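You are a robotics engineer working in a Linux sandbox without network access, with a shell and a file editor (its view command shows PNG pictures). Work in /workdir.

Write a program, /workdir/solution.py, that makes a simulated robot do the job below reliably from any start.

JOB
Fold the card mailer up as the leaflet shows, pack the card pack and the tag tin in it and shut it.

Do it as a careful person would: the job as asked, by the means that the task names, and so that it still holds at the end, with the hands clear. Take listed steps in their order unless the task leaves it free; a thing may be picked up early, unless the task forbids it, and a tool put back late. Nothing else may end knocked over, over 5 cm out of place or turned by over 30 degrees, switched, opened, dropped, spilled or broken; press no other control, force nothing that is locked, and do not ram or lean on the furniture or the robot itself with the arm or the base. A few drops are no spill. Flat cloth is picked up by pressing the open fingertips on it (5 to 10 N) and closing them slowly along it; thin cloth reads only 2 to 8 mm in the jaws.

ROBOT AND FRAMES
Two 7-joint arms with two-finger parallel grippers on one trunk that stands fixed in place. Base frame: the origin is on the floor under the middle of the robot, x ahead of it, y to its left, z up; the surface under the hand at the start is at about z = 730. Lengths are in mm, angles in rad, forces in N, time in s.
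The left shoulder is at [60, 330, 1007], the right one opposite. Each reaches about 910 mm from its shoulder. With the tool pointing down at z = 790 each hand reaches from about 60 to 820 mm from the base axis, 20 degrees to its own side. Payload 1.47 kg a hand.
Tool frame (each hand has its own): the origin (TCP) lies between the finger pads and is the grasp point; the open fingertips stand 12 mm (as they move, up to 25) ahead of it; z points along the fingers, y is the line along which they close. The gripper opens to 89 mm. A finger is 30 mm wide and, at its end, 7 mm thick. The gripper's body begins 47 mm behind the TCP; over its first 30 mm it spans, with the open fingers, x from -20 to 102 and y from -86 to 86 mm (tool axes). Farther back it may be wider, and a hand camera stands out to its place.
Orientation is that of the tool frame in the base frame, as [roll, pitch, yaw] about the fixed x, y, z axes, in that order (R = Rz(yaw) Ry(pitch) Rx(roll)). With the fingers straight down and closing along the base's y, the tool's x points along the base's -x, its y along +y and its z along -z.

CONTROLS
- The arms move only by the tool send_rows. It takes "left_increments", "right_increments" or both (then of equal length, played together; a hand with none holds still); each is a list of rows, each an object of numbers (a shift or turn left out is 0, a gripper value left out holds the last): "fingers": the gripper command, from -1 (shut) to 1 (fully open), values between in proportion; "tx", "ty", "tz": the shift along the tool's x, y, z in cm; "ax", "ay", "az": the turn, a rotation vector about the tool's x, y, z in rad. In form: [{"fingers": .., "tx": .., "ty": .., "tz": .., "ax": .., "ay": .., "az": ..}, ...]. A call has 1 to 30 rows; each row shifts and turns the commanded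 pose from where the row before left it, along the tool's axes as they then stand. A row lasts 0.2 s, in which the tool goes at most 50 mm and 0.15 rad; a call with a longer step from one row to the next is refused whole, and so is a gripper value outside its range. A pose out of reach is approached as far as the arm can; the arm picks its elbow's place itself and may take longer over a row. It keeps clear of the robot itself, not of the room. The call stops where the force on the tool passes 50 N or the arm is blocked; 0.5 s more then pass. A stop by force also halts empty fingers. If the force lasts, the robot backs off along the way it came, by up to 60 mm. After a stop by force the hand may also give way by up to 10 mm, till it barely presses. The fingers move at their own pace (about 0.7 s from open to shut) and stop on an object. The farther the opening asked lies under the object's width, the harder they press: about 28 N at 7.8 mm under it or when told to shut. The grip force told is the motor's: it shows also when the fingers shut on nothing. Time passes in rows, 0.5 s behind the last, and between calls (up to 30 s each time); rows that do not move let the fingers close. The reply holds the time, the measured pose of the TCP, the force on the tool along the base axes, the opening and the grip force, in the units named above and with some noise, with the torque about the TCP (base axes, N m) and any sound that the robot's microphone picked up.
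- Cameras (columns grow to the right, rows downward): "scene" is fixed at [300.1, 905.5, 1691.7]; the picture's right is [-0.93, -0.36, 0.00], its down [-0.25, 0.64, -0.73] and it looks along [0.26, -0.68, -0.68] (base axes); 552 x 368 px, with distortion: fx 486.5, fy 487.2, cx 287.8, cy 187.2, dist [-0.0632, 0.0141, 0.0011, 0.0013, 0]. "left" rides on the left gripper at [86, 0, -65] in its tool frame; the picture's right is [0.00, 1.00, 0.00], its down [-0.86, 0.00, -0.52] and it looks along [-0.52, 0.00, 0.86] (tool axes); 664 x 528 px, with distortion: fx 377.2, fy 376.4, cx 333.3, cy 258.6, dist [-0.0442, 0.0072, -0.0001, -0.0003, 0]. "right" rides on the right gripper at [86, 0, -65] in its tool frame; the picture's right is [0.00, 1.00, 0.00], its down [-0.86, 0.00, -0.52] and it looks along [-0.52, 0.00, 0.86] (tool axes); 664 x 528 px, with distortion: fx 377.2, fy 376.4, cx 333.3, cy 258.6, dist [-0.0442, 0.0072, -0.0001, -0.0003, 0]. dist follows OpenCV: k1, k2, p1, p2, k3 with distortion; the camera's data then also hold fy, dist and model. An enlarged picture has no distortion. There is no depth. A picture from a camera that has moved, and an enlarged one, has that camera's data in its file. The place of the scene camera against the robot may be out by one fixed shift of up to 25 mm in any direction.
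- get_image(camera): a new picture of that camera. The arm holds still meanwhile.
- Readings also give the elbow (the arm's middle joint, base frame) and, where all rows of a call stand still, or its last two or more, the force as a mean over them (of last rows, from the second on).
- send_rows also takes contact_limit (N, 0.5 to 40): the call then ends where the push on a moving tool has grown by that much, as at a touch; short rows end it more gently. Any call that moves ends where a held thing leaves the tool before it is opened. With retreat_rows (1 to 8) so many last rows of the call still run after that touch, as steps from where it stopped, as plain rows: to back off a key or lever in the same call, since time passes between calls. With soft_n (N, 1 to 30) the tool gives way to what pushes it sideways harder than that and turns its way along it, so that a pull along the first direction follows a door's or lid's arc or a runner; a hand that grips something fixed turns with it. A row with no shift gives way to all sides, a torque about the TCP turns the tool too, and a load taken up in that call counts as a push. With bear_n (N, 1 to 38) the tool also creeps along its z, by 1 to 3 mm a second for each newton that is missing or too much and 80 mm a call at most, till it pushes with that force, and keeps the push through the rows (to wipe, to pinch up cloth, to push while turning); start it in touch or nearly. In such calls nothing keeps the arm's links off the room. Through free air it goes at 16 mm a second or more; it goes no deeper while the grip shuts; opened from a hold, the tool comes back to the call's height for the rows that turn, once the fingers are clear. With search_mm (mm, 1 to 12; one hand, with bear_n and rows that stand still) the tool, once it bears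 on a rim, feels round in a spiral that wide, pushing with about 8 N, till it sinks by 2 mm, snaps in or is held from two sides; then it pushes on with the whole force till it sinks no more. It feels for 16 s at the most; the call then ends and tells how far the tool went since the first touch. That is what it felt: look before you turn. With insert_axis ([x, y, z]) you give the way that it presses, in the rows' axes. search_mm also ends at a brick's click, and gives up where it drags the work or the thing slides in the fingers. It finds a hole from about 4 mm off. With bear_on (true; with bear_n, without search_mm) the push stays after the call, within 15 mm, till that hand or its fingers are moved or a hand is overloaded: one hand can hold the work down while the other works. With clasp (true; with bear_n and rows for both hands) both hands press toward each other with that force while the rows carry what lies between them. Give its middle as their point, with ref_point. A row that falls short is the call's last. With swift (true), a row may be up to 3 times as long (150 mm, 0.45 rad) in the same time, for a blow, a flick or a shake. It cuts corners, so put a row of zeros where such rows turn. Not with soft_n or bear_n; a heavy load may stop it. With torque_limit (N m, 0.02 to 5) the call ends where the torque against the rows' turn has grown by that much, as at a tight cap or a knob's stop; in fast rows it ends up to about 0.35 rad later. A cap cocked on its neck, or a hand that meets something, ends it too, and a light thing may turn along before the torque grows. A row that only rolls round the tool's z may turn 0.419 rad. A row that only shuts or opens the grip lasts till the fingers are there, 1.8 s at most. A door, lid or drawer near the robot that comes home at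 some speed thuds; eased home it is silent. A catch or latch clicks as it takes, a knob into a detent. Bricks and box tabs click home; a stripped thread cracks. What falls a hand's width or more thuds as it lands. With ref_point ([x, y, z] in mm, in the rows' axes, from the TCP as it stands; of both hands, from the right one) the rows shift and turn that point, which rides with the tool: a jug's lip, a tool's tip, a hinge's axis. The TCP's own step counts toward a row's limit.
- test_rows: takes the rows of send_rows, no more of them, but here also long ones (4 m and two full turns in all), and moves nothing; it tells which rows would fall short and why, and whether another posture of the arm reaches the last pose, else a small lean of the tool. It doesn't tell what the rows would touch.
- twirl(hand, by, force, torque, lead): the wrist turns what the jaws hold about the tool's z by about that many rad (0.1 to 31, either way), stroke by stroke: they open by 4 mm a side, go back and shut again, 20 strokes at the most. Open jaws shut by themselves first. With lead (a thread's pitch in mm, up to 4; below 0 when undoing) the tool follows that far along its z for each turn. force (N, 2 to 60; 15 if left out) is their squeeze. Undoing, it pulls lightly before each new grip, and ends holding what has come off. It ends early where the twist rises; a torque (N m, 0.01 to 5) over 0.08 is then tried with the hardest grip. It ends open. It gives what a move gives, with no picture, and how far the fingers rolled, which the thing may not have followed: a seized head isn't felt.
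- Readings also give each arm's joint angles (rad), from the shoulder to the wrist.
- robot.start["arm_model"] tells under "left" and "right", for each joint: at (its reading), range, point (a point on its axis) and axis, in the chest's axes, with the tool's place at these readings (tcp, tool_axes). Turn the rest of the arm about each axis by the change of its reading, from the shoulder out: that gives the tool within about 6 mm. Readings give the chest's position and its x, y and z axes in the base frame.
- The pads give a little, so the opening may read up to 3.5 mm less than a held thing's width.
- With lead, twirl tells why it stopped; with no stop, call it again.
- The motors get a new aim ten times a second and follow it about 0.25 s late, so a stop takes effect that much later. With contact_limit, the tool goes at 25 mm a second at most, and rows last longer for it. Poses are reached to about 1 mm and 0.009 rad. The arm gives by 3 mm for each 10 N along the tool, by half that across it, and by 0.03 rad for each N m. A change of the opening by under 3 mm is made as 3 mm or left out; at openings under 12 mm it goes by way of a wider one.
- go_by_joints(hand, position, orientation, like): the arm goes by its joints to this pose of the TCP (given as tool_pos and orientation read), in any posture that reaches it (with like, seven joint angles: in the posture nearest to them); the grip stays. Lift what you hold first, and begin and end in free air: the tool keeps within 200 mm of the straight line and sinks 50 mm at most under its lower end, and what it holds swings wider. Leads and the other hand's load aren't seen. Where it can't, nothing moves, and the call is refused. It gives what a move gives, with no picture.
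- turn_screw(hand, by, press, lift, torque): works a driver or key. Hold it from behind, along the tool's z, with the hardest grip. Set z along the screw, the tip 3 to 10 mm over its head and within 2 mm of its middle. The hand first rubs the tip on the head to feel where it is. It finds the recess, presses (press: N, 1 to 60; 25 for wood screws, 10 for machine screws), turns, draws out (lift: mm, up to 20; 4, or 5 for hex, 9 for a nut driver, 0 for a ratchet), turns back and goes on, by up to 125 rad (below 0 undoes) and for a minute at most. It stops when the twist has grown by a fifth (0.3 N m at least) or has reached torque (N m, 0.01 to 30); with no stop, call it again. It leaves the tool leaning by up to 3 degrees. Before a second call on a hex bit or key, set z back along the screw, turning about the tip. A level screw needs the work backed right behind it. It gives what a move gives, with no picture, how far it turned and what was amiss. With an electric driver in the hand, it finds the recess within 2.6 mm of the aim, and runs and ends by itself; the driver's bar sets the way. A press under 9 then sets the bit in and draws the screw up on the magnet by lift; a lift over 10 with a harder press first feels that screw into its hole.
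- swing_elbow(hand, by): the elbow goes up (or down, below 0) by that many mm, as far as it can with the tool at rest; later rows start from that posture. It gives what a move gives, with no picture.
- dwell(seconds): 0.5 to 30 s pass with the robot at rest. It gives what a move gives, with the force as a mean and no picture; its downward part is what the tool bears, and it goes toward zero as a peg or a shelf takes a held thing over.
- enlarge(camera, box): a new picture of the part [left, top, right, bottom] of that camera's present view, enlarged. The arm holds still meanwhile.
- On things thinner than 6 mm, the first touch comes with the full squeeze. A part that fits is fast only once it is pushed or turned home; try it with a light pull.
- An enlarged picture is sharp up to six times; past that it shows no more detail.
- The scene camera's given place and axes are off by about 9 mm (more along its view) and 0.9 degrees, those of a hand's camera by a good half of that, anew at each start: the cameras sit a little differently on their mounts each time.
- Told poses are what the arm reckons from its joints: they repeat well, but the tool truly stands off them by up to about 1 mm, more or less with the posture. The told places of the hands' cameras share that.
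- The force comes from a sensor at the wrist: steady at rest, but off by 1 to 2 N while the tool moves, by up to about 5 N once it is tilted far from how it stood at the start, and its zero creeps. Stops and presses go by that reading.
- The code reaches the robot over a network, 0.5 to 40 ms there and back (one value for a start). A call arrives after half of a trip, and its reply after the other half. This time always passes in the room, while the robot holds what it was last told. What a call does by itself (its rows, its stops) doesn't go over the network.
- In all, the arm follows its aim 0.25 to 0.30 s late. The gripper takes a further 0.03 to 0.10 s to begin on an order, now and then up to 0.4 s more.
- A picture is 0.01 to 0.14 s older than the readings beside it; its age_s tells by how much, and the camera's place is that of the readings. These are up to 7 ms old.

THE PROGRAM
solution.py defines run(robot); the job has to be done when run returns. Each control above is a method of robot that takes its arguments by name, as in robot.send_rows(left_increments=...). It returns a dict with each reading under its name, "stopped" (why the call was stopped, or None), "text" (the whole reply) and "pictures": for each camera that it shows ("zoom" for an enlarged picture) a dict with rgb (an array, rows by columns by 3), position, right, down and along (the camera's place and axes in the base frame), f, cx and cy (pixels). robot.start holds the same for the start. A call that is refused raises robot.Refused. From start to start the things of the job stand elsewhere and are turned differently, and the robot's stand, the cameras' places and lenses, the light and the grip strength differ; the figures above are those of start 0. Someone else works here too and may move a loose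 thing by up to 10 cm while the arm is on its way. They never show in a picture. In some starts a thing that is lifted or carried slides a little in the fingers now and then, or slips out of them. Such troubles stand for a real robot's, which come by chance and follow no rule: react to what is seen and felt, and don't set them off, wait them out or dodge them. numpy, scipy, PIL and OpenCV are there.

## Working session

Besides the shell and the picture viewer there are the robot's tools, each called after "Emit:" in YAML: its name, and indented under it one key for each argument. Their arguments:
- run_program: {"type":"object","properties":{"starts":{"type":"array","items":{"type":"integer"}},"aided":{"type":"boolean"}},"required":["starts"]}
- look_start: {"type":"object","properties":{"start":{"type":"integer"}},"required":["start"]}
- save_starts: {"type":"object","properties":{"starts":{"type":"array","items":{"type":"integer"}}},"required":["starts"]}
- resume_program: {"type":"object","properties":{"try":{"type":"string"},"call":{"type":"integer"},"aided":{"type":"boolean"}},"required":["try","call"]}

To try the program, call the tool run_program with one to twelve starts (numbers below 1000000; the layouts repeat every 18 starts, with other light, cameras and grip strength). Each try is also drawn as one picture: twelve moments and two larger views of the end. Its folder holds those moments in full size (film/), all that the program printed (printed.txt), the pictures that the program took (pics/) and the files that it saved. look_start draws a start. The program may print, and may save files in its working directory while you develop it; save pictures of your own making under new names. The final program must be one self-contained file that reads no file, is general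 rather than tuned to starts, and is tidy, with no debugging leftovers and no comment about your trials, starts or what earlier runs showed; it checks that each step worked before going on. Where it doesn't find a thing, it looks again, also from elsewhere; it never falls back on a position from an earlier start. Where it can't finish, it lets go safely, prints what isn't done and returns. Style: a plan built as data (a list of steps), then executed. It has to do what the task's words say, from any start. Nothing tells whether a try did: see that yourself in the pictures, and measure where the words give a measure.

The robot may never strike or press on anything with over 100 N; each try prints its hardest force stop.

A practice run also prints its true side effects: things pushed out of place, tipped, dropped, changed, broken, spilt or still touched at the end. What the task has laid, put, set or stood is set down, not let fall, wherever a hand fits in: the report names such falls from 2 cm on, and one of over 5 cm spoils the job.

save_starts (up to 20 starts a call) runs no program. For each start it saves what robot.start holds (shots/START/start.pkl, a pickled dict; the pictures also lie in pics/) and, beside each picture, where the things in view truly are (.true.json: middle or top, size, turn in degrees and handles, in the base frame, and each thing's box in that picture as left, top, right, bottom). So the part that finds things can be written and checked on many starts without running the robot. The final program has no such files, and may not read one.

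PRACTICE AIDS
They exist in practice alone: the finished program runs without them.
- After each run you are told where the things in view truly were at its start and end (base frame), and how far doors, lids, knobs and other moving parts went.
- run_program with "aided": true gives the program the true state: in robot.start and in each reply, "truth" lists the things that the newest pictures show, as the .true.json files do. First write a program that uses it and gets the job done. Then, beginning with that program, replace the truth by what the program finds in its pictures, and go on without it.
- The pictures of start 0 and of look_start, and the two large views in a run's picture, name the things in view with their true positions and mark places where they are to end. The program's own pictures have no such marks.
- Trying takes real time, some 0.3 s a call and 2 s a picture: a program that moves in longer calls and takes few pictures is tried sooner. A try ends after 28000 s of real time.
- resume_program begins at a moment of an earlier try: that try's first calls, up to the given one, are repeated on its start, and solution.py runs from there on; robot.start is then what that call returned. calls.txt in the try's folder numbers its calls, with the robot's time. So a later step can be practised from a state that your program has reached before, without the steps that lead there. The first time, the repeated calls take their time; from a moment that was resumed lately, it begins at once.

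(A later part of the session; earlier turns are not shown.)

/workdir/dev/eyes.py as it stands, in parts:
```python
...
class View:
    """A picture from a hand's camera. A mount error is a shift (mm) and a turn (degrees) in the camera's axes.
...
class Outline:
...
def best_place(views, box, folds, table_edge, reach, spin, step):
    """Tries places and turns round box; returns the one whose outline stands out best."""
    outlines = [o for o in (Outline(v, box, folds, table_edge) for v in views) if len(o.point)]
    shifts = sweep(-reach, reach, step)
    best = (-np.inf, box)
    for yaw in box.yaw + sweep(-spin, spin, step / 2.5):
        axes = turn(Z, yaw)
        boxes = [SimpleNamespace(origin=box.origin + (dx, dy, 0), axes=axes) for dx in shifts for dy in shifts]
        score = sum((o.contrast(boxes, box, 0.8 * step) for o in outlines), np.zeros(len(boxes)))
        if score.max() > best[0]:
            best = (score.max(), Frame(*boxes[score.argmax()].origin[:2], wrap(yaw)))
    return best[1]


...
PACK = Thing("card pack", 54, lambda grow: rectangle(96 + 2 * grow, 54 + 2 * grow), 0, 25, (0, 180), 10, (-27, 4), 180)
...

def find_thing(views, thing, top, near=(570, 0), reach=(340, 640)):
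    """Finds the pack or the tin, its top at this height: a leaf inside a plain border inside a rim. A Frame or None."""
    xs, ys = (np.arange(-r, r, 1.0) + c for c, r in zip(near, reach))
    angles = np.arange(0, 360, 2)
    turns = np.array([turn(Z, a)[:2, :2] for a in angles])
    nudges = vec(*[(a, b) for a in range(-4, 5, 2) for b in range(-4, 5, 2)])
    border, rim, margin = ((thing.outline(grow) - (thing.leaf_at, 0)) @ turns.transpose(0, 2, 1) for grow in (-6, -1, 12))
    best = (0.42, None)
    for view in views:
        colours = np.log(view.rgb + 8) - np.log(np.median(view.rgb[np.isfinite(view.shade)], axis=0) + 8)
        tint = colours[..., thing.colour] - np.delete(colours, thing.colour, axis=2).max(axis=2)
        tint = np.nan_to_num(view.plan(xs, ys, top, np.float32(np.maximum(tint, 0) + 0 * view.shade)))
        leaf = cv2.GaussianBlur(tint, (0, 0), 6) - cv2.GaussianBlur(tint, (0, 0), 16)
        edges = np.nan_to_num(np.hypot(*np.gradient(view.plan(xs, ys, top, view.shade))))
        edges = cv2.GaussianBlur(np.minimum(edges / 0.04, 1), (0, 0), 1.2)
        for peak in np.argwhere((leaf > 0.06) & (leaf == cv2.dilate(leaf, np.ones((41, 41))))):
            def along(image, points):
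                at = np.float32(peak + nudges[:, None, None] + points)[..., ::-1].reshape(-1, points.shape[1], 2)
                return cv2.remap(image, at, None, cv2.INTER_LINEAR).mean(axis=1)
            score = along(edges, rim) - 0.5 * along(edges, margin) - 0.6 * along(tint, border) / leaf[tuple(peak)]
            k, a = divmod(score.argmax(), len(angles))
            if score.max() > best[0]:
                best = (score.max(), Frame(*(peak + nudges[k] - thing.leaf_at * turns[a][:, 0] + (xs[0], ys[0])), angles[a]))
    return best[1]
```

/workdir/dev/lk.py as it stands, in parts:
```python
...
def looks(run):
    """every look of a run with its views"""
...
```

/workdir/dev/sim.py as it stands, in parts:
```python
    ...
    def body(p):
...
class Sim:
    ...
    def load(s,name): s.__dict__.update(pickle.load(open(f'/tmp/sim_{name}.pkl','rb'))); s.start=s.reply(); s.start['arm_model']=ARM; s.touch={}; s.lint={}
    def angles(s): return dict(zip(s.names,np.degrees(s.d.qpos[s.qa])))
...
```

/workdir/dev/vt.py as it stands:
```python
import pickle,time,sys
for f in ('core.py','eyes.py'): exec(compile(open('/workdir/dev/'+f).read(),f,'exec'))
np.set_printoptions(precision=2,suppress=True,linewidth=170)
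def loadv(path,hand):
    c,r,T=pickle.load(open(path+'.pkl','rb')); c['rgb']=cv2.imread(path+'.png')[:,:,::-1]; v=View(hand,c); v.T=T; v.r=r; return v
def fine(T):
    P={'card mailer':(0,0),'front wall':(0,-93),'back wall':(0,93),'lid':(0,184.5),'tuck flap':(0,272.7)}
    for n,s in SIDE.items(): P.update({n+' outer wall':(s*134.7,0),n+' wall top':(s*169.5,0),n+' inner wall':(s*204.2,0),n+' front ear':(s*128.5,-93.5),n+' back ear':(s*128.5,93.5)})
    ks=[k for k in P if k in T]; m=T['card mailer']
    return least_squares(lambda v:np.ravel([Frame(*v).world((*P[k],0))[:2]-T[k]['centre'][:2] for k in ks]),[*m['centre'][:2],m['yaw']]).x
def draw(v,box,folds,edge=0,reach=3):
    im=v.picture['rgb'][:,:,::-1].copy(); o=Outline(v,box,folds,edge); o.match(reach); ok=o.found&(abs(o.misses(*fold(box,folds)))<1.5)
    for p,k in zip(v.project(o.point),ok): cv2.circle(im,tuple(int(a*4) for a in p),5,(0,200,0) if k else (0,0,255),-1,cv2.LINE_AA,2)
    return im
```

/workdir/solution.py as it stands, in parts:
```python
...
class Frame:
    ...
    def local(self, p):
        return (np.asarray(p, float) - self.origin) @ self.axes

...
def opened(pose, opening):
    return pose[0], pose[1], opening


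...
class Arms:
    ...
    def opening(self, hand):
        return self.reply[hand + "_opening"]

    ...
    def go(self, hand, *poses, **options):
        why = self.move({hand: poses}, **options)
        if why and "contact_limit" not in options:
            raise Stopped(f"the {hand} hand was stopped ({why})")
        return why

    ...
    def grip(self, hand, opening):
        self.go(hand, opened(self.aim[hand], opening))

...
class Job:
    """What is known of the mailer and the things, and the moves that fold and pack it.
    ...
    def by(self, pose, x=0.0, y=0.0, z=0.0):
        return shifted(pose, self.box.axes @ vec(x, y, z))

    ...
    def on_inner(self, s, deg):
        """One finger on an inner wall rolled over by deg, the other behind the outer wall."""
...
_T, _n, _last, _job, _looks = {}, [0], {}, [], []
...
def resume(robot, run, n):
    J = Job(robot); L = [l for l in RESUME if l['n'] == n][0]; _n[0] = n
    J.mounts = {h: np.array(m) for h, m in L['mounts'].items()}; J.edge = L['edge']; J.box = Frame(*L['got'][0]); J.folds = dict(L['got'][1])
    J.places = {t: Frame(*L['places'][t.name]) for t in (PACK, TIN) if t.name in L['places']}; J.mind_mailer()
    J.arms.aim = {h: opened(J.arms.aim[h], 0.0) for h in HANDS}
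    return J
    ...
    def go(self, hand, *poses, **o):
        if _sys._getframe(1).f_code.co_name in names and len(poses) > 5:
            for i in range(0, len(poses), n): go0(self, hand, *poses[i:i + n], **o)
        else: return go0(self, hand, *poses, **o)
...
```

```bash
cd /workdir; sed -n 346,670p dev/job.py; cat dev/real.py; cat dev/lg
```

```text
        self.arms.grip(hand, 0)
        if not 1 < self.arms.opening(hand) < 6:
            raise Stopped(f"{what} is not between the fingers")

    def let_go(self, hand):
        self.arms.grip(hand, 30)
        self.arms.go(hand, backed(self.arms.aim[hand], 70))

    def on_wing_tip(self, s, lean, deg, opening):
        """A hand astride a wing that is folded forward by deg, while the lid leans forward by lean."""
        along, normal = lid_panel(lean)
        out = s * X * cos(deg) - normal * sin(deg)
        point = vec(s * 92.5, HALF_Y, CARD / 2) + 137 * along + 26 * out
        return self.box.pose(point, -out * cos(20) - along * sin(20), along, opening)

    def set_lid(self, hand):
        """Stands the lid all but upright by a wing, and bends that wing back out of the side wall's way."""
        arms, s = self.arms, SIDE[hand]
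        lean, deg = self.folds["back"] - 90 + self.folds["lid"] * 0.55, self.folds[hand + " wing"]
        upright, start = 0 if self.locked_sides() else -2.5, self.on_wing_tip(s, lean, deg, 64)
        arms.jump(hand, backed(start, 90))
        arms.go(hand, start)
        self.pinch(hand, "the wing")
        arms.go(hand, *[self.on_wing_tip(s, upright, a, 0) for a in [*sweep(deg, -28, 7), -20, -12]], step=12)
        self.let_go(hand)
        arms.go(hand, self.by(arms.aim[hand], s * 30, -130))

    def under_side(self, s, deg):
        """Shut fingers under a side wall that is raised, still unrolled, by deg."""
        along, normal = panel(s * X, deg)
        fingers, camera = roller(s, np.interp(deg, (40, 90), (48, 34)), np.interp(deg, (15, 70), (0, 25)))
        face = vec(s * HALF_X, -12, CARD / 2) - normal * CARD / 2
        back = np.sign(tool_axes(fingers, camera)[:, 1] @ (-s * X * cos(48) + Z * sin(48)))
        by_edge = self.box.pose(face + 130 * along, fingers, camera, 0, (0, back * 12.5, -24))
        by_tip = self.box.pose(face + 110 * along, fingers, camera, 0, (0, back * 9, -3))
        return shifted(by_edge, np.interp(deg, (35, 60), (0, 1)) * (by_tip[0] - by_edge[0]))

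    def raise_side(self, hand):
        """Tips the tray by its held front wall, gets the fingers under the side wall and swings it up."""
        arms, by, s, other = self.arms, self.by, SIDE[hand], OTHER[hand]
        under = self.under_side(s, 14)
        arms.jump(hand, by(under, s * 45, 0, 70))
        arms.go(hand, by(under, s * 45))
        held, (reach, deg) = arms.aim[other], (HALF_X, 9) if self.locked_sides() else (234, 6.5)
        pivot, tilt = self.box.world((-s * reach, 0, 0)), turn(self.box.axes @ Y, -s * deg)
        arms.go(other, (pivot + tilt @ (held[0] - pivot), tilt @ held[1], 0), step=10, angle=0.04)
        arms.go(hand, under, step=20)
        arms.go(other, held, by(held, z=-3), step=10, angle=0.04)
        arms.go(hand, *[self.under_side(s, a) for a in sweep(14, 90, 8)])

    def raise_curled_side(self, hand):
        """Takes a side that has sprung open between the fingers and swings it up."""
        arms, s = self.arms, SIDE[hand]

        def astride(deg):
            point = vec(s * (HALF_X + 2), -12, 0) + 50 * panel(s * X, deg)[0]
            return self.box.pad_pose(point, *roller(s, 34, 25), OPEN, s * X)

        way = [astride(a) for a in sweep(max(18, self.folds[hand + " outer"] - 20), 88, 8)]
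        arms.go(OTHER[hand], self.by(arms.aim[OTHER[hand]], z=-3))
        arms.jump(hand, backed(way[0], 110))
        arms.go(hand, *way, step=20)

    def on_inner(self, s, deg):
        """One finger on an inner wall rolled over by deg, the other behind the outer wall."""
        along, normal = Z * cos(deg) - s * X * sin(deg), -s * X * cos(deg) - Z * sin(deg)
        top, lean = min(deg, 90), np.interp(deg, (70, 90, 120), (34, 22, 0))
        hinge = vec(s * HALF_X, -12, CARD / 2 + WALL) + 6.4 * (Z * cos(top) - s * X * sin(top))
        fingers, camera = roller(s, lean, 25)
        point = hinge + np.interp(deg, (100, 140), (42, 50)) * along - normal * CARD / 2
        thick = np.interp(deg + lean, (70, 95), (8, 0.5))
        opening = max(0.0, (HALF_X + np.interp(deg, (20, 55, 75, 90), (-8, 11, 4, 1.5)) - s * point[0]) / cos(lean) - thick)
        inward = np.sign(tool_axes(fingers, camera)[:, 1] @ (-s * X))
        return self.box.pose(point, fingers, camera, opening, (np.interp(deg, (0, 60), (0, -12)), inward * (opening / 2 + thick), -1))

    def fold_side(self, hand):
        """Raises a side wall, rolls it over the ears and squeezes it until its tabs are home."""
        arms, by, s, other = self.arms, self.by, SIDE[hand], OTHER[hand]
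        curled = self.folds[hand + " top"] > 20
        self.hold_front(other)
        self.set_lid(hand)
        if curled:
            self.raise_curled_side(hand)
        else:
            self.raise_side(hand)
        arms.go(hand, *[self.on_inner(s, a) for a in sweep(70 if curled else 0, 148, 4)], step=12)
        rolled = arms.aim[hand]
        for lift in (2, 3, 4, 5, 6, 3, 5, 7):
            arms.go(hand, opened(by(rolled, s * 5, 0, lift), 26))
            arms.grip(hand, 0)
            if not 12 < arms.opening(hand) < 28:
                break
            arms.go(hand, rolled)
        if arms.opening(hand) > 12:
            raise Stopped("the tabs do not go home")
        top = self.box.push_pose((s * 99, 0, WALL + CARD), rolled[1][:, 2] @ self.box.axes, Y, -Z)
        arms.go(hand, opened(by(rolled, s * 11, 0, 4), 26), opened(by(top, z=20), 26))
        arms.grip(hand, 0)
        arms.press(hand, top, 12)
        arms.go(hand, by(top, z=20), by(top, s * 30, -60, 90))
        arms.go(other, by(arms.aim[other], z=3))
        self.let_go(other)
        self.folds.update(stands(hand + " outer")[-1])

    # Packing

    def is_packed(self, thing):
        return thing in self.places and (np.abs(self.box.local(self.places[thing].origin)[:2]) < (75, 40)).all()

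    def on_thing(self, thing, place, z, opening):
        """Fingers straight down, their tips z over the table, astride a thing at place; the camera toward its x."""
        return opened(place.pose((thing.ahead, 0, z), -Z, X, thing.width), opening)

    def search(self, thing):
        """Looks over the table from one spot after another until the thing shows."""
        for x, y in ((0, 280), (120, 330), (-60, 380), (60, 170)):
            for hand in HANDS:
                s = SIDE[hand]
                self.arms.jump(hand, (vec(self.box.origin[0] + x, -s * y, 1080), tool_axes(-Z, -X + s * Y), 0.0))
            self.note_things([self.picture(h) for h in HANDS])
            if thing in self.places:
                return
        raise Unfinished(f"the {thing.name} cannot be found")

    def pick_up(self, thing):
        """Hovers over the thing until it is seen to lie under the hand, and grips it. Returns the hand and the place."""
        arms = self.arms
        for _ in range(5):
            if thing not in self.places:
                self.search(thing)
                if self.is_packed(thing):
                    raise Stopped(f"the {thing.name} is in the tray already")
            place = self.places.pop(thing)
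            hand = "left" if place.origin[1] > self.box.origin[1] else "right"
            heading = min((wrap(place.yaw + a) for a in thing.headings), key=lambda a: abs(a + SIDE[hand] * 20))
            place = Frame(*place.origin[:2], heading)
            arms.jump(hand, self.on_thing(thing, place, 140, OPEN))
            seen = find_thing([self.picture(hand)], thing, TABLE_Z + THING_HEIGHT, place.origin[:2], (200, 200))
            if not seen:
                continue
            self.places[thing] = seen
            spin = min((wrap(seen.yaw + a - heading) for a in thing.headings), key=abs)
            if np.linalg.norm(seen.origin - place.origin) > 20 or abs(spin) > 20:
                continue
            place = Frame(*seen.origin[:2], heading + spin)
            arms.go(hand, self.on_thing(thing, place, 30, OPEN))
            if not arms.go(hand, self.on_thing(thing, place, 4, OPEN), step=5, contact_limit=6):
                arms.grip(hand, thing.width - 12)
                if self.holds(hand, thing):
                    return hand, place
                arms.grip(hand, OPEN)
            self.rise(hand)
        raise Stopped(f"the {thing.name} cannot be gripped")

    def holds(self, hand, thing):
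        return abs(self.arms.opening(hand) - thing.width) < 6

    def pack(self, thing):
        """Carries a thing low to the tray, lifts it over the wall and sets it down inside."""
        arms, grip = self.arms, thing.width - 12
        hand, start = self.pick_up(thing)
        s, self.carrier = SIDE[hand], hand
        del self.places[thing]
        last = self.box.yaw + 90 + s * thing.swing

        def pose(x, y, z, heading):
            return self.on_thing(thing, Frame(*self.box.world((x, y, 0))[:2], heading), z, grip)

        def carry(*poses, **options):
            why = arms.go(hand, *poses, **options)
            if not self.holds(hand, thing):
                raise Stopped(f"the {thing.name} slipped from the fingers")
            return why

        carry(self.on_thing(thing, start, 22, grip), pose(s * 280, 0, 22, start.yaw), step=25)
        carry(*[pose(s * 280, 0, 22, a) for a in sweep(start.yaw, s * 120, 60)], pose(s * 190, -20, 22, s * 145))
        x, y = thing.spot
        carry(pose(s * 190, -25, 90, s * 145), pose(x, -25, 90, last), step=25)
        meant = self.box.world((x, -25, 0))
        seen = find_thing([self.picture(hand)], thing, TABLE_Z + 86 + THING_HEIGHT, meant[:2], (90, 90))
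        if seen:
            x, y = (x, y) - np.clip((seen.origin - meant) @ self.box.axes, -20, 20)[:2]
        carry(pose(x, y, 90, last))
        carry(pose(x, y, CARD + 1, last), step=5, contact_limit=4)
        if self.box.local(arms.aim[hand][0])[2] > 62:
            carry(pose(x, y, 90, last), pose(x, -25, 90, last), pose(s * 190, -25, 90, s * 145))
            raise Stopped(f"the {thing.name} caught on a wall")
        arms.grip(hand, thing.width + 7)
        self.carrier = None
        arms.go(hand, self.by(arms.aim[hand], z=100), self.by(arms.aim[hand], s * 30, -80, 140))

    # The lid

    def on_tuck(self, deg, opening):
        """The right hand astride the tuck flap, which is folded forward by deg."""
        along = lid_panel(deg)[0]
        point = vec(62, HALF_Y, CARD / 2 + WALL + LID) + 27 * along
        return self.box.pose(point, -X * cos(30) - along * sin(30), -along, opening)

    def fold_tuck(self):
        arms, start = self.arms, self.on_tuck(0, 60)
        self.hold_front("left")
        arms.jump("right", backed(start, 90))
        arms.go("right", start)
        self.pinch("right", "the tuck flap")
        arms.go("right", *[self.on_tuck(a, 0) for a in [*sweep(0, 104, 7), *sweep(104, 55, 7)]])
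        self.let_go("right")
        self.let_go("left")

    def on_wing(self, s, deg):
        """One finger behind a wing that is folded by deg, the other ready behind the lid."""
        along, normal = s * X * cos(deg) - Y * sin(deg), -Y * cos(deg) - s * X * sin(deg)
        out = np.interp(deg, (0, 50, 85), (30, 16, 0))
        fingers = (-s * X * cos(out) - Y * sin(out)) * cos(20) - Z * sin(20)
        point = vec(s * 92.5, HALF_Y, 108) + 36 * along - normal * CARD / 2
        opening = np.interp(deg, (20, 70), (0, 46)) if deg < 90 else HALF_Y + np.interp(deg, (105, 135), (10, 2)) - point[1]
        forward = np.sign(tool_axes(fingers, Z)[:, 1] @ -Y)
        offset = (np.interp(deg, (0, 60), (0, 12)), forward * (opening / 2 + np.interp(deg, (0, 60, 90), (9, 6, 0.5))), -1)
        return self.box.pose(point, fingers, Z, opening, offset)

    def fold_wing(self, hand):
        """Sweeps a wing round against the lid, from where it springs back to square."""
        arms, by, s = self.arms, self.by, SIDE[hand]
        start, last = self.on_wing(s, -24), self.on_wing(s, 80)
        self.hold_front(OTHER[hand])
        arms.jump(hand, by(start, s * 80, -20, 10))
        arms.go(hand, by(start, s * 40, 14), by(start, 0, 14), *[self.on_wing(s, a) for a in sweep(-24, 172, 10)])
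        arms.go(hand, *[self.on_wing(s, a) for a in sweep(172, 80, 12)], by(last, s * 60), by(last, s * 80, -80, 40))
        self.let_go(OTHER[hand])

    def on_lid(self, lid, tuck):
        """The right hand astride the tuck's crease: one finger on the lid, closed by lid, one on the tuck, folded by tuck."""
        (along, normal), (flap, face) = lid_panel(lid), lid_panel(lid + tuck)
        crease = vec(np.interp(lid, (0, 40), (50, -10)), HALF_Y, CARD / 2 + WALL) + LID * along
        on_lid, on_tuck = crease - 30 * along + normal * CARD / 2, crease + 36 * flap + face * CARD / 2
        across = on_tuck - on_lid
        out = unit(np.cross(across, X))
        out = out * np.sign(out @ normal)
        lean = np.interp(lid, (0, 36), (70, 32))
        return self.box.pose((on_lid + on_tuck) / 2, -X * sin(lean) - out * cos(lean), out, np.linalg.norm(across) - 1, (-13, 0, -1))

    def shut_lid(self):
        """Leans the lid over, curls the tuck in behind the front wall and presses the lid home."""
        arms, by = self.arms, self.by
        hold = self.box.pose((-104, -5, WALL + 3), X * sin(25) - Z * cos(25), -X, 0, (-5, 0, 0))
        start = self.on_lid(-10, 35)
        arms.jump("left", by(hold, -30, -30, 70))
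        arms.bear_down("left", hold, 34)
        arms.jump("right", by(start, 100, -20, 20))
        arms.go("right", by(start, 60), start)
        arms.go("right", *[self.on_lid(a, np.interp(a, (0, 25), (35, 44))) for a in sweep(-10, 36, 8)])
        arms.go("right", *[self.on_lid(np.interp(a, (44, 117), (36, 54)), a) for a in sweep(44, 117, 9)])
        arms.go("right", *[self.on_lid(a, 117) for a in sweep(54, 68, 4)])
        arms.go("right", *[self.on_lid(68, a) for a in sweep(117, 40, 10)])
        arms.lift_off(["left"], self.box.axes @ vec(-60, 0, 40))
        arms.go("right", *[self.on_lid(a, np.interp(a, (68, 90), (40, 5))) for a in sweep(68, 94, 4)])
        arms.go("right", by(arms.aim["right"], z=20), by(arms.aim["right"], z=130), step=15)
        self.folds.update(lid=90.0, tuck=90.0)

    def draw_back(self):
        """Sets down what is carried, lets go and takes both hands up and away, from wherever they are."""
        arms = self.arms
        for hand in HANDS:
            arms.resync(hand)
        if self.carrier and arms.opening(self.carrier) > arms.aim[self.carrier][2] + 4:
            pose = arms.aim[self.carrier]
            arms.move({self.carrier: [shifted(pose, (TABLE_Z + 25 - pose[0][2]) * Z)]}, step=5, contact_limit=4)
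        self.carrier = None
        for hand in sorted(HANDS, key=lambda h: -arms.aim[h][0][2]):
            pose = opened(arms.aim[hand], min(OPEN, arms.opening(hand) + 12))
            if pose[0][2] < TABLE_Z + 280:
                away = backed(pose, 70)
                arms.move({hand: [pose, away, shifted(away, max(0.0, TABLE_Z + 230 - away[0][2]) * Z)]}, step=25)


# A step is done when its folds rest at these angles or more and its check, if it has one, holds.
Step = namedtuple("Step", "text action arguments folds check", defaults=((), {}, None))
PLAN = [
    Step("lift the back wall", Job.lift_back, folds={"back": 46}),
    Step("lift the front wall", Job.lift_front, folds={"front": 25}),
    Step("stand the back wall up", Job.crease_back, folds={"back": 81}),
    Step("stand the front wall up", Job.crease_front, folds={"front": 74}),
    *[Step(f"fold the {side} {wall} ear in", Job.fold_ear, (side, wall), {f"{side} {wall} ear": 65})
      for side in SIDE for wall in ("back", "front")],
    *[Step(f"raise the {side} side and roll it over the ears", Job.fold_side, (side,), {f"{side} outer": 84})
      for side in SIDE],
    *[Step(f"pack the {thing.name}", Job.pack, (thing,), check=Job.is_packed) for thing in (PACK, TIN)],
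    Step("fold the tuck flap", Job.fold_tuck, folds={"tuck": 35}),
    *[Step(f"fold the {side} wing", Job.fold_wing, (side,), {f"{side} wing": 75}) for side in SIDE],
    Step("shut the lid", Job.shut_lid, folds={"lid": 85}),
]
TRIES = 4


def is_done(job, step):
    folded = all(job.folds[name] >= least for name, least in step.folds.items())
    return folded and (step.check is None or step.check(job, *step.arguments))


def carry_out(job, step):
    """Acts and looks until the step is seen to be done."""
    for _ in range(TRIES):
        if is_done(job, step):
            return
        try:
            step.action(job, *step.arguments)
        except Stopped as trouble:
            print(f"{step.text}: {trouble}")
            job.draw_back()
        job.look(list(step.folds))
    if not is_done(job, step):
        raise Unfinished(f"it failed {TRIES} times")


def run(robot):
    job, steps = Job(robot), list(PLAN)
    try:
        job.survey()
        while steps:
            carry_out(job, steps[0])
            steps.pop(0)
        print("The mailer is folded, packed and shut.")
    except Unfinished as trouble:
        print(f"Giving up: {trouble}. Not done:", "; ".join(step.text for step in steps))
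        job.draw_back()


import sys as _sys, pickle as _pickle
_T, _n, _last, _job, _looks = {}, [0], {}, [], []
_log = open('log.txt', 'w', buffering=1)
_TN = {'front': 'front wall', 'back': 'back wall', 'tuck': 'tuck flap', 'lid': 'lid'}
for _s in HANDS:
    _TN.update({f'{_s} outer': f'{_s} outer wall', f'{_s} inner': f'{_s} inner wall', f'{_s} top': f'{_s} wall top', f'{_s} wing': f'{_s} lid wing',
                f'{_s} front ear': f'{_s} front ear', f'{_s} back ear': f'{_s} back ear'})
def _ab(n): return ''.join(w[0] for w in n.split())
def _upd(r): _T.update({t['name'].replace('card mailer ', ''): t for t in r.get('truth', [])})
def _true(n): return _T.get(_TN[n], {}).get('now', np.nan)
def _off(J):
    if 'card mailer' not in _T or J.box is None: return ''
    m = _T['card mailer']; d = J.box.local(m['centre'])
    return f"d={d[0]:.0f},{d[1]:.0f},{wrap(m['yaw'] - J.box.yaw):.0f}" + (f" t{m['tilt']}" if m['tilt'] else '')
_call0 = Arms.call
def _call(self, c, **a):
    f = _sys._getframe(1); J = _job[0]
    while f.f_back and not (isinstance(f.f_locals.get('self'), Job) and f.f_code.co_name not in ('carry', 'picture', 'rise')): f = f.f_back
    try: r = _call0(self, c, **a)
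    except Stopped as x: print(_n[0], f.f_code.co_name, f.f_lineno, x, file=_log); raise
    _n[0] += 1; _upd(r); q = self.reply
    ch = {_ab(_TN[n]): _true(n) for n in _TN if abs(_true(n) - _last.get(_ab(_TN[n]), 0)) > 1.5}; _last.update(ch)
    ax = J.box.axes if J.box else np.eye(3)
    fo = ' '.join(h[0] + ','.join(f'{v:.0f}' for v in ax.T @ self.force(h)) for h in HANDS if np.linalg.norm(self.force(h)) > 2.5)
    lim = ' '.join(f'{h[0]}J{i + 1}!' for h in HANDS for i, (v, g) in enumerate(zip(q[h + '_joint angles'], self.model[h].range)) if min(v - g[0], g[1] - v) < 0.15)
    gr = ' '.join(f"{h[0]}w{q[h + '_opening']:.1f}" for h in HANDS if q[h + '_gripper_force'] > 8 and q[h + '_opening'] > 1)
    th = ''
    for n in ('card pack', 'tag tin'):
        if n in _T:
            p = np.array(_T[n]['centre'], float)
            if np.linalg.norm(p - _last.get(n, p * 0)) > 1.5: th += f" {n[-3:]}={np.round(p).astype(int).tolist()}t{_T[n].get('tilt')}".replace(', ', ','); _last[n] = p
    snd = ''.join(' ' + w for w in ('click', 'thud') if w in r['text'])
    who = a.get('hand', a.get('camera', ''))[:1] or ''.join(h[0] for h in HANDS if h + '_increments' in a)
    print(_n[0], f'{f.f_code.co_name}:{f.f_lineno}', c[0] + who, _off(J), *[f'{k}={v:.0f}' for k, v in ch.items()], fo, lim, gr + th + snd, (r['stopped'] or '')[:70], 'SHORT' * ('out of reach' in r['text']), file=_log)
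    return r
Arms.call = _call
_init0 = Job.__init__
def _init(self, robot): _init0(self, robot); _job.append(self); _upd(robot.start)
Job.__init__ = _init
_locate0 = locate
def locate(views, box, folds, loose, changed, edge):
    b, f, seen = _locate0(views, box, folds, loose, changed, edge); J = _job[0]
    _looks.append(dict(n=_n[0], cams=[{k: v for k, v in w.picture.items() if k != 'rgb'} for w in views], box=(*box.origin[:2], box.yaw), folds=dict(folds), loose=loose, changed=changed, edge=edge,
                       mounts=dict(J.mounts), T=dict(_T), got=((*b.origin[:2], b.yaw), dict(f)), places={t.name: (*p.origin[:2], p.yaw) for t, p in J.places.items()}))
    _pickle.dump(_looks, open('looks.pkl', 'wb'))
    k = J.box; J.box = b; off = _off(J); J.box = k
    names = list(changed) + [n for n in loose if n not in changed and abs(f[n] - _true(n)) > 5]
    line = f"{_n[0]} {b.origin[0]:.0f},{b.origin[1]:.0f},{b.yaw:.0f} {off.replace('d=0,0,0', '').replace('-0', '0').replace('d=0,0,0', '')} s{share(seen):.2f} " + ' '.join(f'{_ab(_TN[n])}={f[n]:.0f}' + (f'/{_true(n):.0f}' if _T else '') for n in names)
    print('LOOK', line, file=_log)
    return b, f, seen
def resume(robot, run, n):
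    J = Job(robot); L = [l for l in RESUME if l['n'] == n][0]; _n[0] = n
    J.mounts = {h: np.array(m) for h, m in L['mounts'].items()}; J.edge = L['edge']; J.box = Frame(*L['got'][0]); J.folds = dict(L['got'][1])
    J.places = {t: Frame(*L['places'][t.name]) for t in (PACK, TIN) if t.name in L['places']}; J.mind_mailer()
    J.arms.aim = {h: opened(J.arms.aim[h], 0.0) for h in HANDS}
    return J
def chunk(names, n=2):
    """log the moves made from these methods in pieces of n poses"""
    go0 = Arms.go
    def go(self, hand, *poses, **o):
        if _sys._getframe(1).f_code.co_name in names and len(poses) > 5:
            for i in range(0, len(poses), n): go0(self, hand, *poses[i:i + n], **o)
        else: return go0(self, hand, *poses, **o)
    Arms.go = go
#!/bin/bash
# lg RUN from to
awk -v a=$2 -v b=$3 '($1>=a && $1<=b) || ($1=="LOOK" && $2>=a && $2<=b)' /workdir/runs/$1*/log.txt | sed -E 's/ +/ /g; s/-0([, ])/0\1/g; s/ d=0,0,0//; s/ [lr]w(2\.[5-9]|3\.[0-3])//' | cut -c1-150 | grep -vE '^[0-9]+ [a-z_]+:[0-9]+ [gs][lr]+( d=-?[01],-?[01],-?[01])? *$'
```

```bash
cd /workdir; for s in 12 7 14 9; do echo == $s; cat runs/037_start$s/printed.txt | cut -c1-200; done; grep -n "fold_side" runs/037_start7/log.txt | sed -E 's/ +/ /g' | cut -d: -f2- | cut -c1-130 | head -120
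```

```text
== 12
raise the right side and roll it over the ears: the tabs do not go home
raise the left side and roll it over the ears: the tabs do not go home
raise the left side and roll it over the ears: go_by_joints was refused (it found no way there; nothing moved)
pack the card pack: the card pack cannot be gripped
pack the card pack: the card pack cannot be gripped
pack the card pack: the card pack cannot be gripped
pack the card pack: the card pack cannot be gripped
Giving up: it failed 4 times. Not done: pack the card pack; pack the tag tin; fold the tuck flap; fold the right wing; fold the left wing; shut the lid
== 7
raise the left side and roll it over the ears: the tabs do not go home
The mailer is folded, packed and shut.
== 14
raise the right side and roll it over the ears: the tabs do not go home
raise the left side and roll it over the ears: the tabs do not go home
raise the left side and roll it over the ears: go_by_joints was refused (it found no way there; nothing moved)
raise the left side and roll it over the ears: go_by_joints was refused (it found no way there; nothing moved)
raise the left side and roll it over the ears: go_by_joints was refused (it found no way there; nothing moved)
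Giving up: it failed 4 times. Not done: raise the left side and roll it over the ears; pack the card pack; pack the tag tin; fold the tuck flap; fold the right wing; fold the left wing; shut the lid
== 9
lift the front wall: the right hand was stopped (stopped in row 3 (left hand): the force on the tool passed its limit at 50 N (the readings are from after the stop); the commanded pose is now the meas
The mailer is folded, packed and shut.
269 fold_side:1083 sr d=-3,1,-0 row=90 riw=16 rwt=99 rfe=90 l-1,-0,4 r1,-0,3 lw2.8 
270 fold_side:1083 sr d=-3,1,-0 riw=52 l-0,-0,3 lw2.8 
271 fold_side:1086 sr d=-2,1,-0 riw=62 l1,-0,4 lw3.2 
272 fold_side:1087 sr d=-2,1,-0 riw=78 rwt=88 l2,-0,4 lw2.8 rw20.4 
273 fold_side:1090 sr d=-3,1,-0 riw=64 l0,-1,4 lw2.8 
274 fold_side:1086 sr d=-3,1,-0 riw=71 rwt=90 l2,-0,4 lw2.8 
275 fold_side:1087 sr d=-3,2,1 riw=86 rwt=82 l1,-0,4 r2,1,2 lw2.8 rw18.4 
276 fold_side:1090 sr d=-3,1,-0 row=88 riw=70 rwt=84 l-0,-0,5 lw2.8 
277 fold_side:1086 sr d=-3,1,-0 riw=77 l1,-0,4 lw2.8 
278 fold_side:1087 sr d=-3,1,1 riw=93 rwt=77 l0,-0,4 r2,1,3 lw2.8 rw16.4 
279 fold_side:1090 sr d=-3,1,-0 riw=73 rwt=80 l-1,-0,3 lw2.8 
280 fold_side:1086 sr d=-3,1,-0 riw=81 l2,-1,4 lw2.8 
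281 fold_side:1087 sr d=-4,2,1 row=90 riw=105 rwt=70 l-1,-2,7 r3,2,1 lw2.8 rw12.8 
282 fold_side:1090 sr d=-4,1,1 riw=99 rwt=80 l-1,1,3 lw2.8 
283 fold_side:1086 sr d=-4,1,-0 l-2,-1,5 lw2.8 
284 fold_side:1087 sr d=-5,1,1 l-2,0,4 r3,-0,2 lw2.8 rw9.6 click 
285 fold_side:1094 sr d=-4,1,1 l-1,-1,5 lw2.8 
286 fold_side:1095 sr d=-3,1,-0 l-1,-1,5 lw2.8 
287 fold_side:1096 sr d=-4,1,-0 l-1,-1,5 lw2.8 
288 fold_side:1096 sr d=-4,1,1 bw=88 l-1,-0,4 r1,-1,5 lw2.8 
289 fold_side:1096 sr d=-4,1,1 l-1,0,3 r1,-2,8 lw2.8 
290 fold_side:1096 sr d=-4,1,1 l-1,-0,3 r1,-1,10 lw2.8 
291 fold_side:1096 sr d=-4,1,1 l-1,-0,3 r1,-2,11 lw2.8 
292 fold_side:1096 sr d=-4,1,1 l-0,0,3 r1,-2,11 lw2.8 
293 fold_side:1096 sr d=-4,1,1 l-1,-0,3 r1,-1,13 lw2.8 
294 fold_side:1096 sr d=-4,1,1 l-1,-0,3 r1,-0,11 lw2.8 
295 fold_side:1097 sr d=-4,1,-0 l-1,-1,4 lw2.8 
296 fold_side:1098 sl d=-4,1,1 lw2.8 
327 fold_side:1083 sl d=-0,-0,-0 low=90 liw=16 lwt=99 l1,0,3 rw2.8 
328 fold_side:1083 sl d=-0,-0,-0 liw=49 l1,0,2 rw3.2 
329 fold_side:1086 sl d=-1,-0,-0 liw=60 r-2,-0,2 rw3.2 
330 fold_side:1087 sl d=1,-0,-0 liw=70 lwt=93 lbe=90 l-2,1,2 r1,-1,2 lw22.4 rw2.8 
331 fold_side:1090 sl d=1,-0,-0 low=89 liw=56 r1,-1,3 rw2.8 
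332 fold_side:1086 sl d=-0,1,-0 liw=61 lwt=98 r-0,-1,3 rw2.8 
333 fold_side:1087 sl d=1,-0,-0 liw=77 lwt=88 l-3,0,3 r1,-1,2 lw20.8 rw2.8 
334 fold_side:1090 sl d=1,-0,-0 liw=61 lwt=90 rw2.8 
335 fold_side:1086 sl d=-0,1,-0 liw=64 lwt=93 rw2.8 
336 fold_side:1087 sl d=1,1,-0 liw=79 lwt=86 l-3,1,2 r0,-1,3 lw20.0 rw2.8 
337 fold_side:1090 sl d=1,1,-0 liw=63 lwt=88 rw2.8 
338 fold_side:1086 sl d=-0,1,-0 liw=67 lwt=91 r-1,-1,3 rw2.8 
339 fold_side:1087 sl d=1,1,-0 liw=81 lwt=84 l-3,0,2 r1,-1,3 lw19.6 rw2.8 
340 fold_side:1090 sl d=1,1,-0 liw=64 lwt=86 r1,-1,4 rw2.8 
341 fold_side:1086 sl d=-0,-0,-0 liw=68 lwt=89 r-1,0,2 rw2.8 
342 fold_side:1087 sl d=2,1,-0 liw=84 lwt=82 l-3,0,4 r2,-1,2 lw18.8 rw2.8 
343 fold_side:1090 sl d=1,1,-0 liw=67 lwt=84 rw2.8 
344 fold_side:1086 sl d=-0,-0,-0 liw=71 lwt=88 rw2.8 
345 fold_side:1087 sl d=2,1,-0 liw=88 lwt=80 l-3,2,4 r2,-1,3 lw18.8 rw3.2 
346 fold_side:1090 sl d=1,1,-0 liw=70 lwt=81 r1,-1,3 rw2.8 
347 fold_side:1086 sl d=-0,1,-0 liw=74 lwt=85 rw2.8 
348 fold_side:1087 sl d=2,-0,-0 low=90 liw=92 lwt=77 l-4,1,3 r2,-1,4 lw17.6 rw2.8 
349 fold_side:1090 sl d=1,-0,-0 low=88 liw=71 lwt=80 r1,-1,3 rw2.8 
350 fold_side:1086 sl d=-0,-0,-0 liw=75 lwt=83 rw2.8 
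351 fold_side:1087 sl d=1,-0,-0 low=90 liw=92 lwt=77 l-3,0,3 r1,-1,3 lw17.2 rw2.8 
352 fold_side:1090 sl d=1,1,-0 low=88 liw=72 lwt=80 r0,-0,2 rw2.8 
383 fold_side:1083 sl d=2,1,-0 liw=69 lwt=83 rw2.8 
384 fold_side:1086 sl d=1,1,-0 liw=77 lwt=85 rw2.8 
385 fold_side:1087 sl d=4,2,-1 low=90 liw=111 lwt=70 l-8,1,6 r6,-1,4 lw9.6 rw3.2 
386 fold_side:1094 sl d=1,1,-0 liw=99 lwt=80 r0,-0,3 rw2.8 click 
387 fold_side:1095 sl d=2,1,-0 rw2.8 
388 fold_side:1096 sl d=2,1,-0 rw2.8 
389 fold_side:1096 sl d=2,1,-0 l-0,-3,10 rw2.8 
390 fold_side:1096 sl d=2,1,-0 l-1,-3,11 rw2.8 
391 fold_side:1096 sl d=2,1,-0 l-0,-3,13 rw2.8 
392 fold_side:1096 sl d=2,1,-0 l-0,-3,13 rw2.8 
393 fold_side:1096 sl d=2,1,-0 l-0,-0,10 rw2.8 
394 fold_side:1096 sl d=2,1,-0 l-0,-3,13 rw2.8 
395 fold_side:1096 sl d=2,1,-0 l-1,-1,12 rw2.8 
396 fold_side:1097 sl d=2,1,-0 r1,-1,3 rw2.8 
397 fold_side:1098 sr d=2,1,-0 rw2.8 
```

```bash
cd /workdir; grep -n "pick_up\|LOOK\|search" runs/037_start12/log.txt | sed -E 's/ +/ /g' | cut -d: -f2- | cut -c1-150 | tail -62 | head -24; ls runs/037_start12/pics | tail -30 | head -14 | tr '\n' ' '; grep -n LOOK runs/037_start7/log.txt | cut -c1-80 | tail -14
```

```text
567 pick_up:1135 gl d=-1,-1,1 
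568 search:1116 sl d=-1,-1,1 
569 search:1116 gl d=-1,-1,1 
570 search:1116 gr d=-1,-1,1 
571 search:1117 gl d=-1,-1,1 
572 search:1117 gr d=-1,-1,1 
573 pick_up:1134 sl d=-1,-1,1 
574 pick_up:1134 gl d=-1,-1,1 
575 pick_up:1135 gl d=-1,-1,1 
576 search:1116 sl d=-1,-1,1 
577 search:1116 gl d=-1,-1,1 
578 search:1116 gr d=-1,-1,1 
579 search:1117 gl d=-1,-1,1 
580 search:1117 gr d=-1,-1,1 
581 pick_up:1134 sl d=-1,-1,1 
582 pick_up:1134 gl d=-1,-1,1 
583 pick_up:1135 gl d=-1,-1,1 
584 search:1116 sl d=-1,-1,1 
585 search:1116 gl d=-1,-1,1 
586 search:1116 gr d=-1,-1,1 
587 search:1117 gl d=-1,-1,1 
588 search:1117 gr d=-1,-1,1 
589 pick_up:1134 sl d=-1,-1,1 
590 pick_up:1134 gl d=-1,-1,1 
658_left.json 658_left.png 662_left.json 662_left.png 663_right.json 663_right.png 666_left.json 666_left.png 670_left.json 670_left.png 671_right.json 671_right.png 674_left.json 674_left.png 158:LOOK 151 429,95,-88  s0.96 fw=84/85
184:LOOK 176 429,95,-88  s0.97 rbe=88/89
208:LOOK 199 429,94,-87 d=-1,0,-1 s0.96 rfe=86/88
234:LOOK 224 428,94,-88 d=-1,0,0 s0.97 lbe=94/91
258:LOOK 247 428,94,-88  s0.98 lfe=90/89
317:LOOK 305 429,98,-87  s0.90 row=90/90
376:LOOK 363 412,97,-86 d=1,-1,-1 s0.85 low=52/51
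420:LOOK 406 413,95,-86 d=0,-1,0 s0.96 low=90/90
440:LOOK 425 413,95,-86  s0.95 
460:LOOK 444 413,95,-86  s0.95 
483:LOOK 466 414,97,-85 d=-1,0,-1 s0.99 tf=50/50
504:LOOK 486 415,100,-84 d=1,-1,-1 s0.89 rlw=88/88
524:LOOK 505 415,100,-84  s0.89 llw=87/88
556:LOOK 536 417,97,-83 d=-1,0,0 s0.96 l=96/91
```

View /workdir/runs/037_start12/pics/666_left.png

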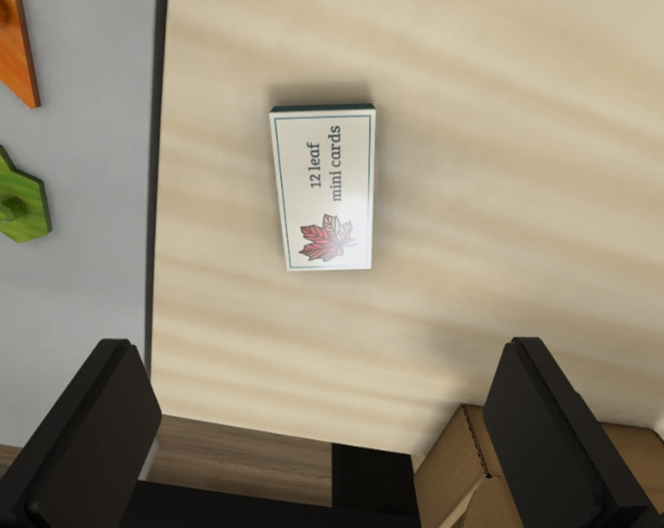

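```bash
cd /workdir; cat runs/037_start12/pics/666_left.json | tr -d ' \n' | cut -c1-600; echo; cat dev/lk.py; cat dev/r; ls runs/037_start12/pics | wc -l
```

```text
{"position":[740.9,301.6,956.0],"right":[0.2735,-0.9618,-0.0002],"down":[-0.8233,-0.2342,0.5171],"along":[-0.4974,-0.1413,-0.856],"f":377.2,"cx":333.3,"cy":258.6,"fy":376.4,"dist":[-0.0442,0.0072,-0.0001,-0.0003,0],"model":"radial","age_s":0.032}

from vt import *
import glob,json
_TN = {'front': 'front wall', 'back': 'back wall', 'tuck': 'tuck flap', 'lid': 'lid'}
for _s in HANDS:
    _TN.update({f'{_s} outer': f'{_s} outer wall', f'{_s} inner': f'{_s} inner wall', f'{_s} top': f'{_s} wall top', f'{_s} wing': f'{_s} lid wing',
                f'{_s} front ear': f'{_s} front ear', f'{_s} back ear': f'{_s} back ear'})
def looks(run):
    """every look of a run with its views"""
    d=glob.glob(f'/workdir/runs/{run}*')[0]; Ls=pickle.load(open(d+'/looks.pkl','rb'))
    js=[(f,json.load(open(f))) for f in sorted(glob.glob(d+'/pics/*_left.json')+glob.glob(d+'/pics/*_right.json'))]
    used=set()
    for L in Ls:
        L['files']=[]
        for h,c in zip(HANDS,L['cams']):
            cand=[(np.linalg.norm(np.array(j.get('position',j.get('pos')))-c['position']),f) for f,j in js if f.endswith(h+'.json') and f not in used and not f.endswith('000_'+h+'.json')]
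            f=[f for e,f in cand if e<0.3][0]; used.add(f); L['files'].append(f[:-5]+'.png')
        L['true']={n:L['T'].get(t,{}).get('now',np.nan) for n,t in _TN.items()}
    return Ls
def views(L):
    return [View(h,{**c,'rgb':cv2.imread(f)[:,:,::-1]},L['mounts'][h]) for h,c,f in zip(HANDS,L['cams'],L['files'])]
#!/bin/bash
PYTHONPATH=/workdir/dev:$PYTHONPATH PYTHONDONTWRITEBYTECODE=1 python3 "$@"
194
```

```bash
cd /workdir; cat dev/vt.py; cat > /tmp/p1.py <<'E'
from lk import *
import inspect
L=looks('037_start12')[-1]
src=open('/workdir/dev/eyes.py').read(); src=src[src.index('def find_thing'):]
src=src.replace("            if score.max() > best[0]:","            print(peak+(xs[0],ys[0]),round(leaf[tuple(peak)],3),round(score.max(),2),'rim',along(edges,rim)[score.argmax()].round(2),'marg',along(edges,margin)[score.argmax()].round(2),'bord',(along(tint,border)[score.argmax()]/leaf[tuple(peak)]).round(2),angles[a])\n            if score.max() > best[0]:").replace('leaf > 0.06','leaf > 0.03')
exec(src)
for n in ('666_left','674_left'):
    j=json.load(open(f'/workdir/runs/037_start12/pics/{n}.json')); j={k:np.array(v) if isinstance(v,list) else v for k,v in j.items()}
    v=View('left',{**j,'rgb':cv2.imread(f'/workdir/runs/037_start12/pics/{n}.png')[:,:,::-1]},L['mounts']['left'])
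    r=find_thing([v],PACK,748,(652,276),(200,200)); print(r and (r.origin,r.yaw))
print(L['T']['card pack'])
E
dev/r /tmp/p1.py; ls shots | tr '\n' ' '
```

```text
import pickle,time,sys
for f in ('core.py','eyes.py'): exec(compile(open('/workdir/dev/'+f).read(),f,'exec'))
np.set_printoptions(precision=2,suppress=True,linewidth=170)
def loadv(path,hand):
    c,r,T=pickle.load(open(path+'.pkl','rb')); c['rgb']=cv2.imread(path+'.png')[:,:,::-1]; v=View(hand,c); v.T=T; v.r=r; return v
def fine(T):
    P={'card mailer':(0,0),'front wall':(0,-93),'back wall':(0,93),'lid':(0,184.5),'tuck flap':(0,272.7)}
    for n,s in SIDE.items(): P.update({n+' outer wall':(s*134.7,0),n+' wall top':(s*169.5,0),n+' inner wall':(s*204.2,0),n+' front ear':(s*128.5,-93.5),n+' back ear':(s*128.5,93.5)})
    ks=[k for k in P if k in T]; m=T['card mailer']
    return least_squares(lambda v:np.ravel([Frame(*v).world((*P[k],0))[:2]-T[k]['centre'][:2] for k in ks]),[*m['centre'][:2],m['yaw']]).x
def draw(v,box,folds,edge=0,reach=3):
    im=v.picture['rgb'][:,:,::-1].copy(); o=Outline(v,box,folds,edge); o.match(reach); ok=o.found&(abs(o.misses(*fold(box,folds)))<1.5)
    for p,k in zip(v.project(o.point),ok): cv2.circle(im,tuple(int(a*4) for a in p),5,(0,200,0) if k else (0,0,255),-1,cv2.LINE_AA,2)
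    return im
[452.  76.] 0.069 0.07 rim 0.14 marg 0.09 bord 0.05 240
[471. 111.] 0.067 0.11 rim 0.15 marg 0.05 bord 0.04 88
[628. 276.] 0.033 0.58 rim 0.74 marg 0.32 bord 0.0 192
[679. 437.] 0.298 0.21 rim 0.25 marg 0.08 bord 0.0 86
(array([652.45, 277.2 , 730.  ]), np.int64(192))
[452.  76.] 0.072 0.08 rim 0.17 marg 0.08 bord 0.07 232
[470. 110.] 0.07 0.13 rim 0.28 marg 0.07 bord 0.19 186
[679. 437.] 0.295 0.2 rim 0.24 marg 0.09 bord 0.0 80
None
{'name': 'card pack', 'centre': [652.0, 276.0, 739.0], 'size': [96.0, 54.0, 18.0], 'yaw': 18.0, 'tilt': 0, 'foot_top_z': [730.0, 748.0]}
0 1 10 11 12 13 14 15 16 17 2 3 4 5 6 7 8 9 
```

```bash
cd /workdir; grep -n -B14 -A8 "refused" runs/037_start14/log.txt | sed -E 's/ +/ /g' | cut -d- -f2- | cut -c1-130 | head -50; grep -n "refused" runs/037_start12/log.txt; sed -n '/^[0-9]* go_by/p' runs/037_start14/calls.txt | tail -3; tail -32 runs/037_start14/calls.txt | head -12 | cut -c1-250
```

```text
440 hold_front:993 sr d=1,-1,0 
441 pinch:998 sr d=1,0,0 rw2.9 
442 hold_front:995 sr d=2,0,0 rw2.9 
443 set_lid:1018 sl d=2,0,0 rw2.9 
444 set_lid:1018 gl d=2,0,0 l-4,0,0 rw2.9 
445 set_lid:1018 gl d=2,0,0 l-3,1,0 rw2.9 
446 set_lid:1019 sl d=2,0,0 l-4,0,0 rw2.9 
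447 pinch:998 sl d=2,0,0 t1 l-5,1,1 lw2.9 rw2.9 
448 set_lid:1021 sl d=1,0,0 llw=-12 r-3,-1,1 lw3.3 rw3.3 
449 let_go:1003 sl d=2,0,0 t1 llw=-9 l-3,0,0 rw2.9 
450 let_go:1004 sl d=2,0,0 t1 l-3,0,0 rw2.9 
451 set_lid:1023 sl d=2,0,0 t1 l-3,0,0 rw2.9 
452 raise_curled_side:1057 sr d=1,1,0 l-3,0,0 rw2.9 
453 raise_curled_side:1058 sl d=2,0,0 l-3,0,1 rw2.9 
469:453 raise_curled_side 1058 go_by_joints was refused (it found no way there; nothing moved)
454 draw_back:1270 sl d=2,1,0 l-4,0,0 rw2.9 
455 draw_back:1270 sr d=2,1,0 l-4,0,0 
456 look:766 sl d=2,1,0 
457 look:766 sl d=2,1,0 
458 look:766 gl d=2,1,0 
459 look:766 sr d=2,1,0 
460 look:766 sr d=2,1,0 
461 look:766 gr d=2,1,0 
-
466 hold_front:993 sr d=1,-1,0 
467 pinch:998 sr d=1,-0,0 rw2.9 
468 hold_front:995 sr d=2,-1,0 t1 rw2.9 
469 set_lid:1018 sl d=1,-1,0 t1 rw2.9 
470 set_lid:1018 gl d=1,-1,0 t1 l-3,0,0 rw2.9 
471 set_lid:1018 gl d=2,-1,0 t1 l-4,-0,0 rw2.9 
472 set_lid:1019 sl d=1,-1,0 t1 l-4,0,0 rw2.9 
473 pinch:998 sl d=2,-1,0 t1 l-3,0,0 lw2.9 rw2.9 
474 set_lid:1021 sl d=-0,-1,1 llw=-13 r-3,-1,1 lw3.3 rw3.3 
475 let_go:1003 sl d=2,-1,0 llw=-9 l-3,0,1 rw2.9 
476 let_go:1004 sl d=1,-1,0 l-4,1,0 rw2.9 
477 set_lid:1023 sl d=2,-1,0 t1 l-4,0,0 rw2.9 
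478 raise_curled_side:1057 sr d=1,-0,0 l-4,0,1 rw2.9 
479 raise_curled_side:1058 sl d=1,-0,0 l-4,0,0 rw3.3 
497:479 raise_curled_side 1058 go_by_joints was refused (it found no way there; nothing moved)
480 draw_back:1270 sl d=1,-0,0 l-3,0,0 r-0,-2,3 rw2.9 
481 draw_back:1270 sr d=1,-0,0 l-3,0,0 
482 look:766 sl d=1,-0,0 
483 look:766 sl d=1,-0,0 
484 look:766 gl d=1,-0,0 
485 look:766 sr d=1,-0,0 
486 look:766 sr d=1,-0,0 
487 look:766 gr d=1,-0,0 
-
492 hold_front:993 sr d=-0,-0,-0 
493 pinch:998 sr d=-0,-0,-0 rw2.9 
434:420 raise_curled_side 1058 go_by_joints was refused (it found no way there; nothing moved)
484 761.8 s go_by_joints
485 763.2 s send_rows
486 764.1 s send_rows
487 766.3 s go_by_joints
488 766.3 s get_image
489 766.3 s get_image
490 769.4 s send_rows
491 771.2 s go_by_joints
492 772.1 s send_rows
493 773.2 s send_rows
494 773.9 s send_rows
495 775.3 s send_rows
```

```bash
cd /workdir; cat > dev/ex <<'E'
#!/bin/bash
# ex RUN LOOK CALL  < body : experiment from a moment; the body sees job, arms, by
cd /workdir; dev/mk $1 $2 0; python3 - $3 "$(cat)" <<'P'
import sys,textwrap
s=open('/workdir/solution.py').read(); i=s.rindex('def run(robot):'); n=s[i:].split('None, ')[1].split(')')[0]
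s=s[:i]+f'''def body(self, arms, by):
{textwrap.indent(sys.argv[2],"    ")}
Job.body = body
def run(robot):
    job = resume(robot, None, {n}); _n[0] = {sys.argv[1]}
    try: job.body(job.arms, job.by)
    except Unfinished as x: print('UNFINISHED', x)
'''
open('/workdir/solution.py','w').write(s)
P
python3 -m py_compile solution.py
E
chmod +x dev/ex; sed -n '326,331p' runs/037_start7/calls.txt; dev/ex 037_start7 305 328 <<'E'
hand, s = "left", -1
rolled = self.on_inner(s, 148); arms.aim[hand] = opened(arms.aim[hand], rolled[2])
print(self.box.local(rolled[0]), rolled[2], self.box.local(arms.aim[hand][0]))
for lift in (-3, -8, -11, -11, -11):
    arms.go(hand, opened(by(rolled, s * 5, 0, lift), 26), step=5)
    arms.grip(hand, 0)
    if not 12 < arms.opening(hand) < 28:
        break
    arms.go(hand, opened(by(rolled, s * 2, 0, lift), 32))
E
```

```text
326 537.5 s send_rows
327 544.1 s send_rows
328 546.8 s send_rows
329 548.1 s send_rows
330 549.0 s send_rows
331 550.0 s send_rows
```

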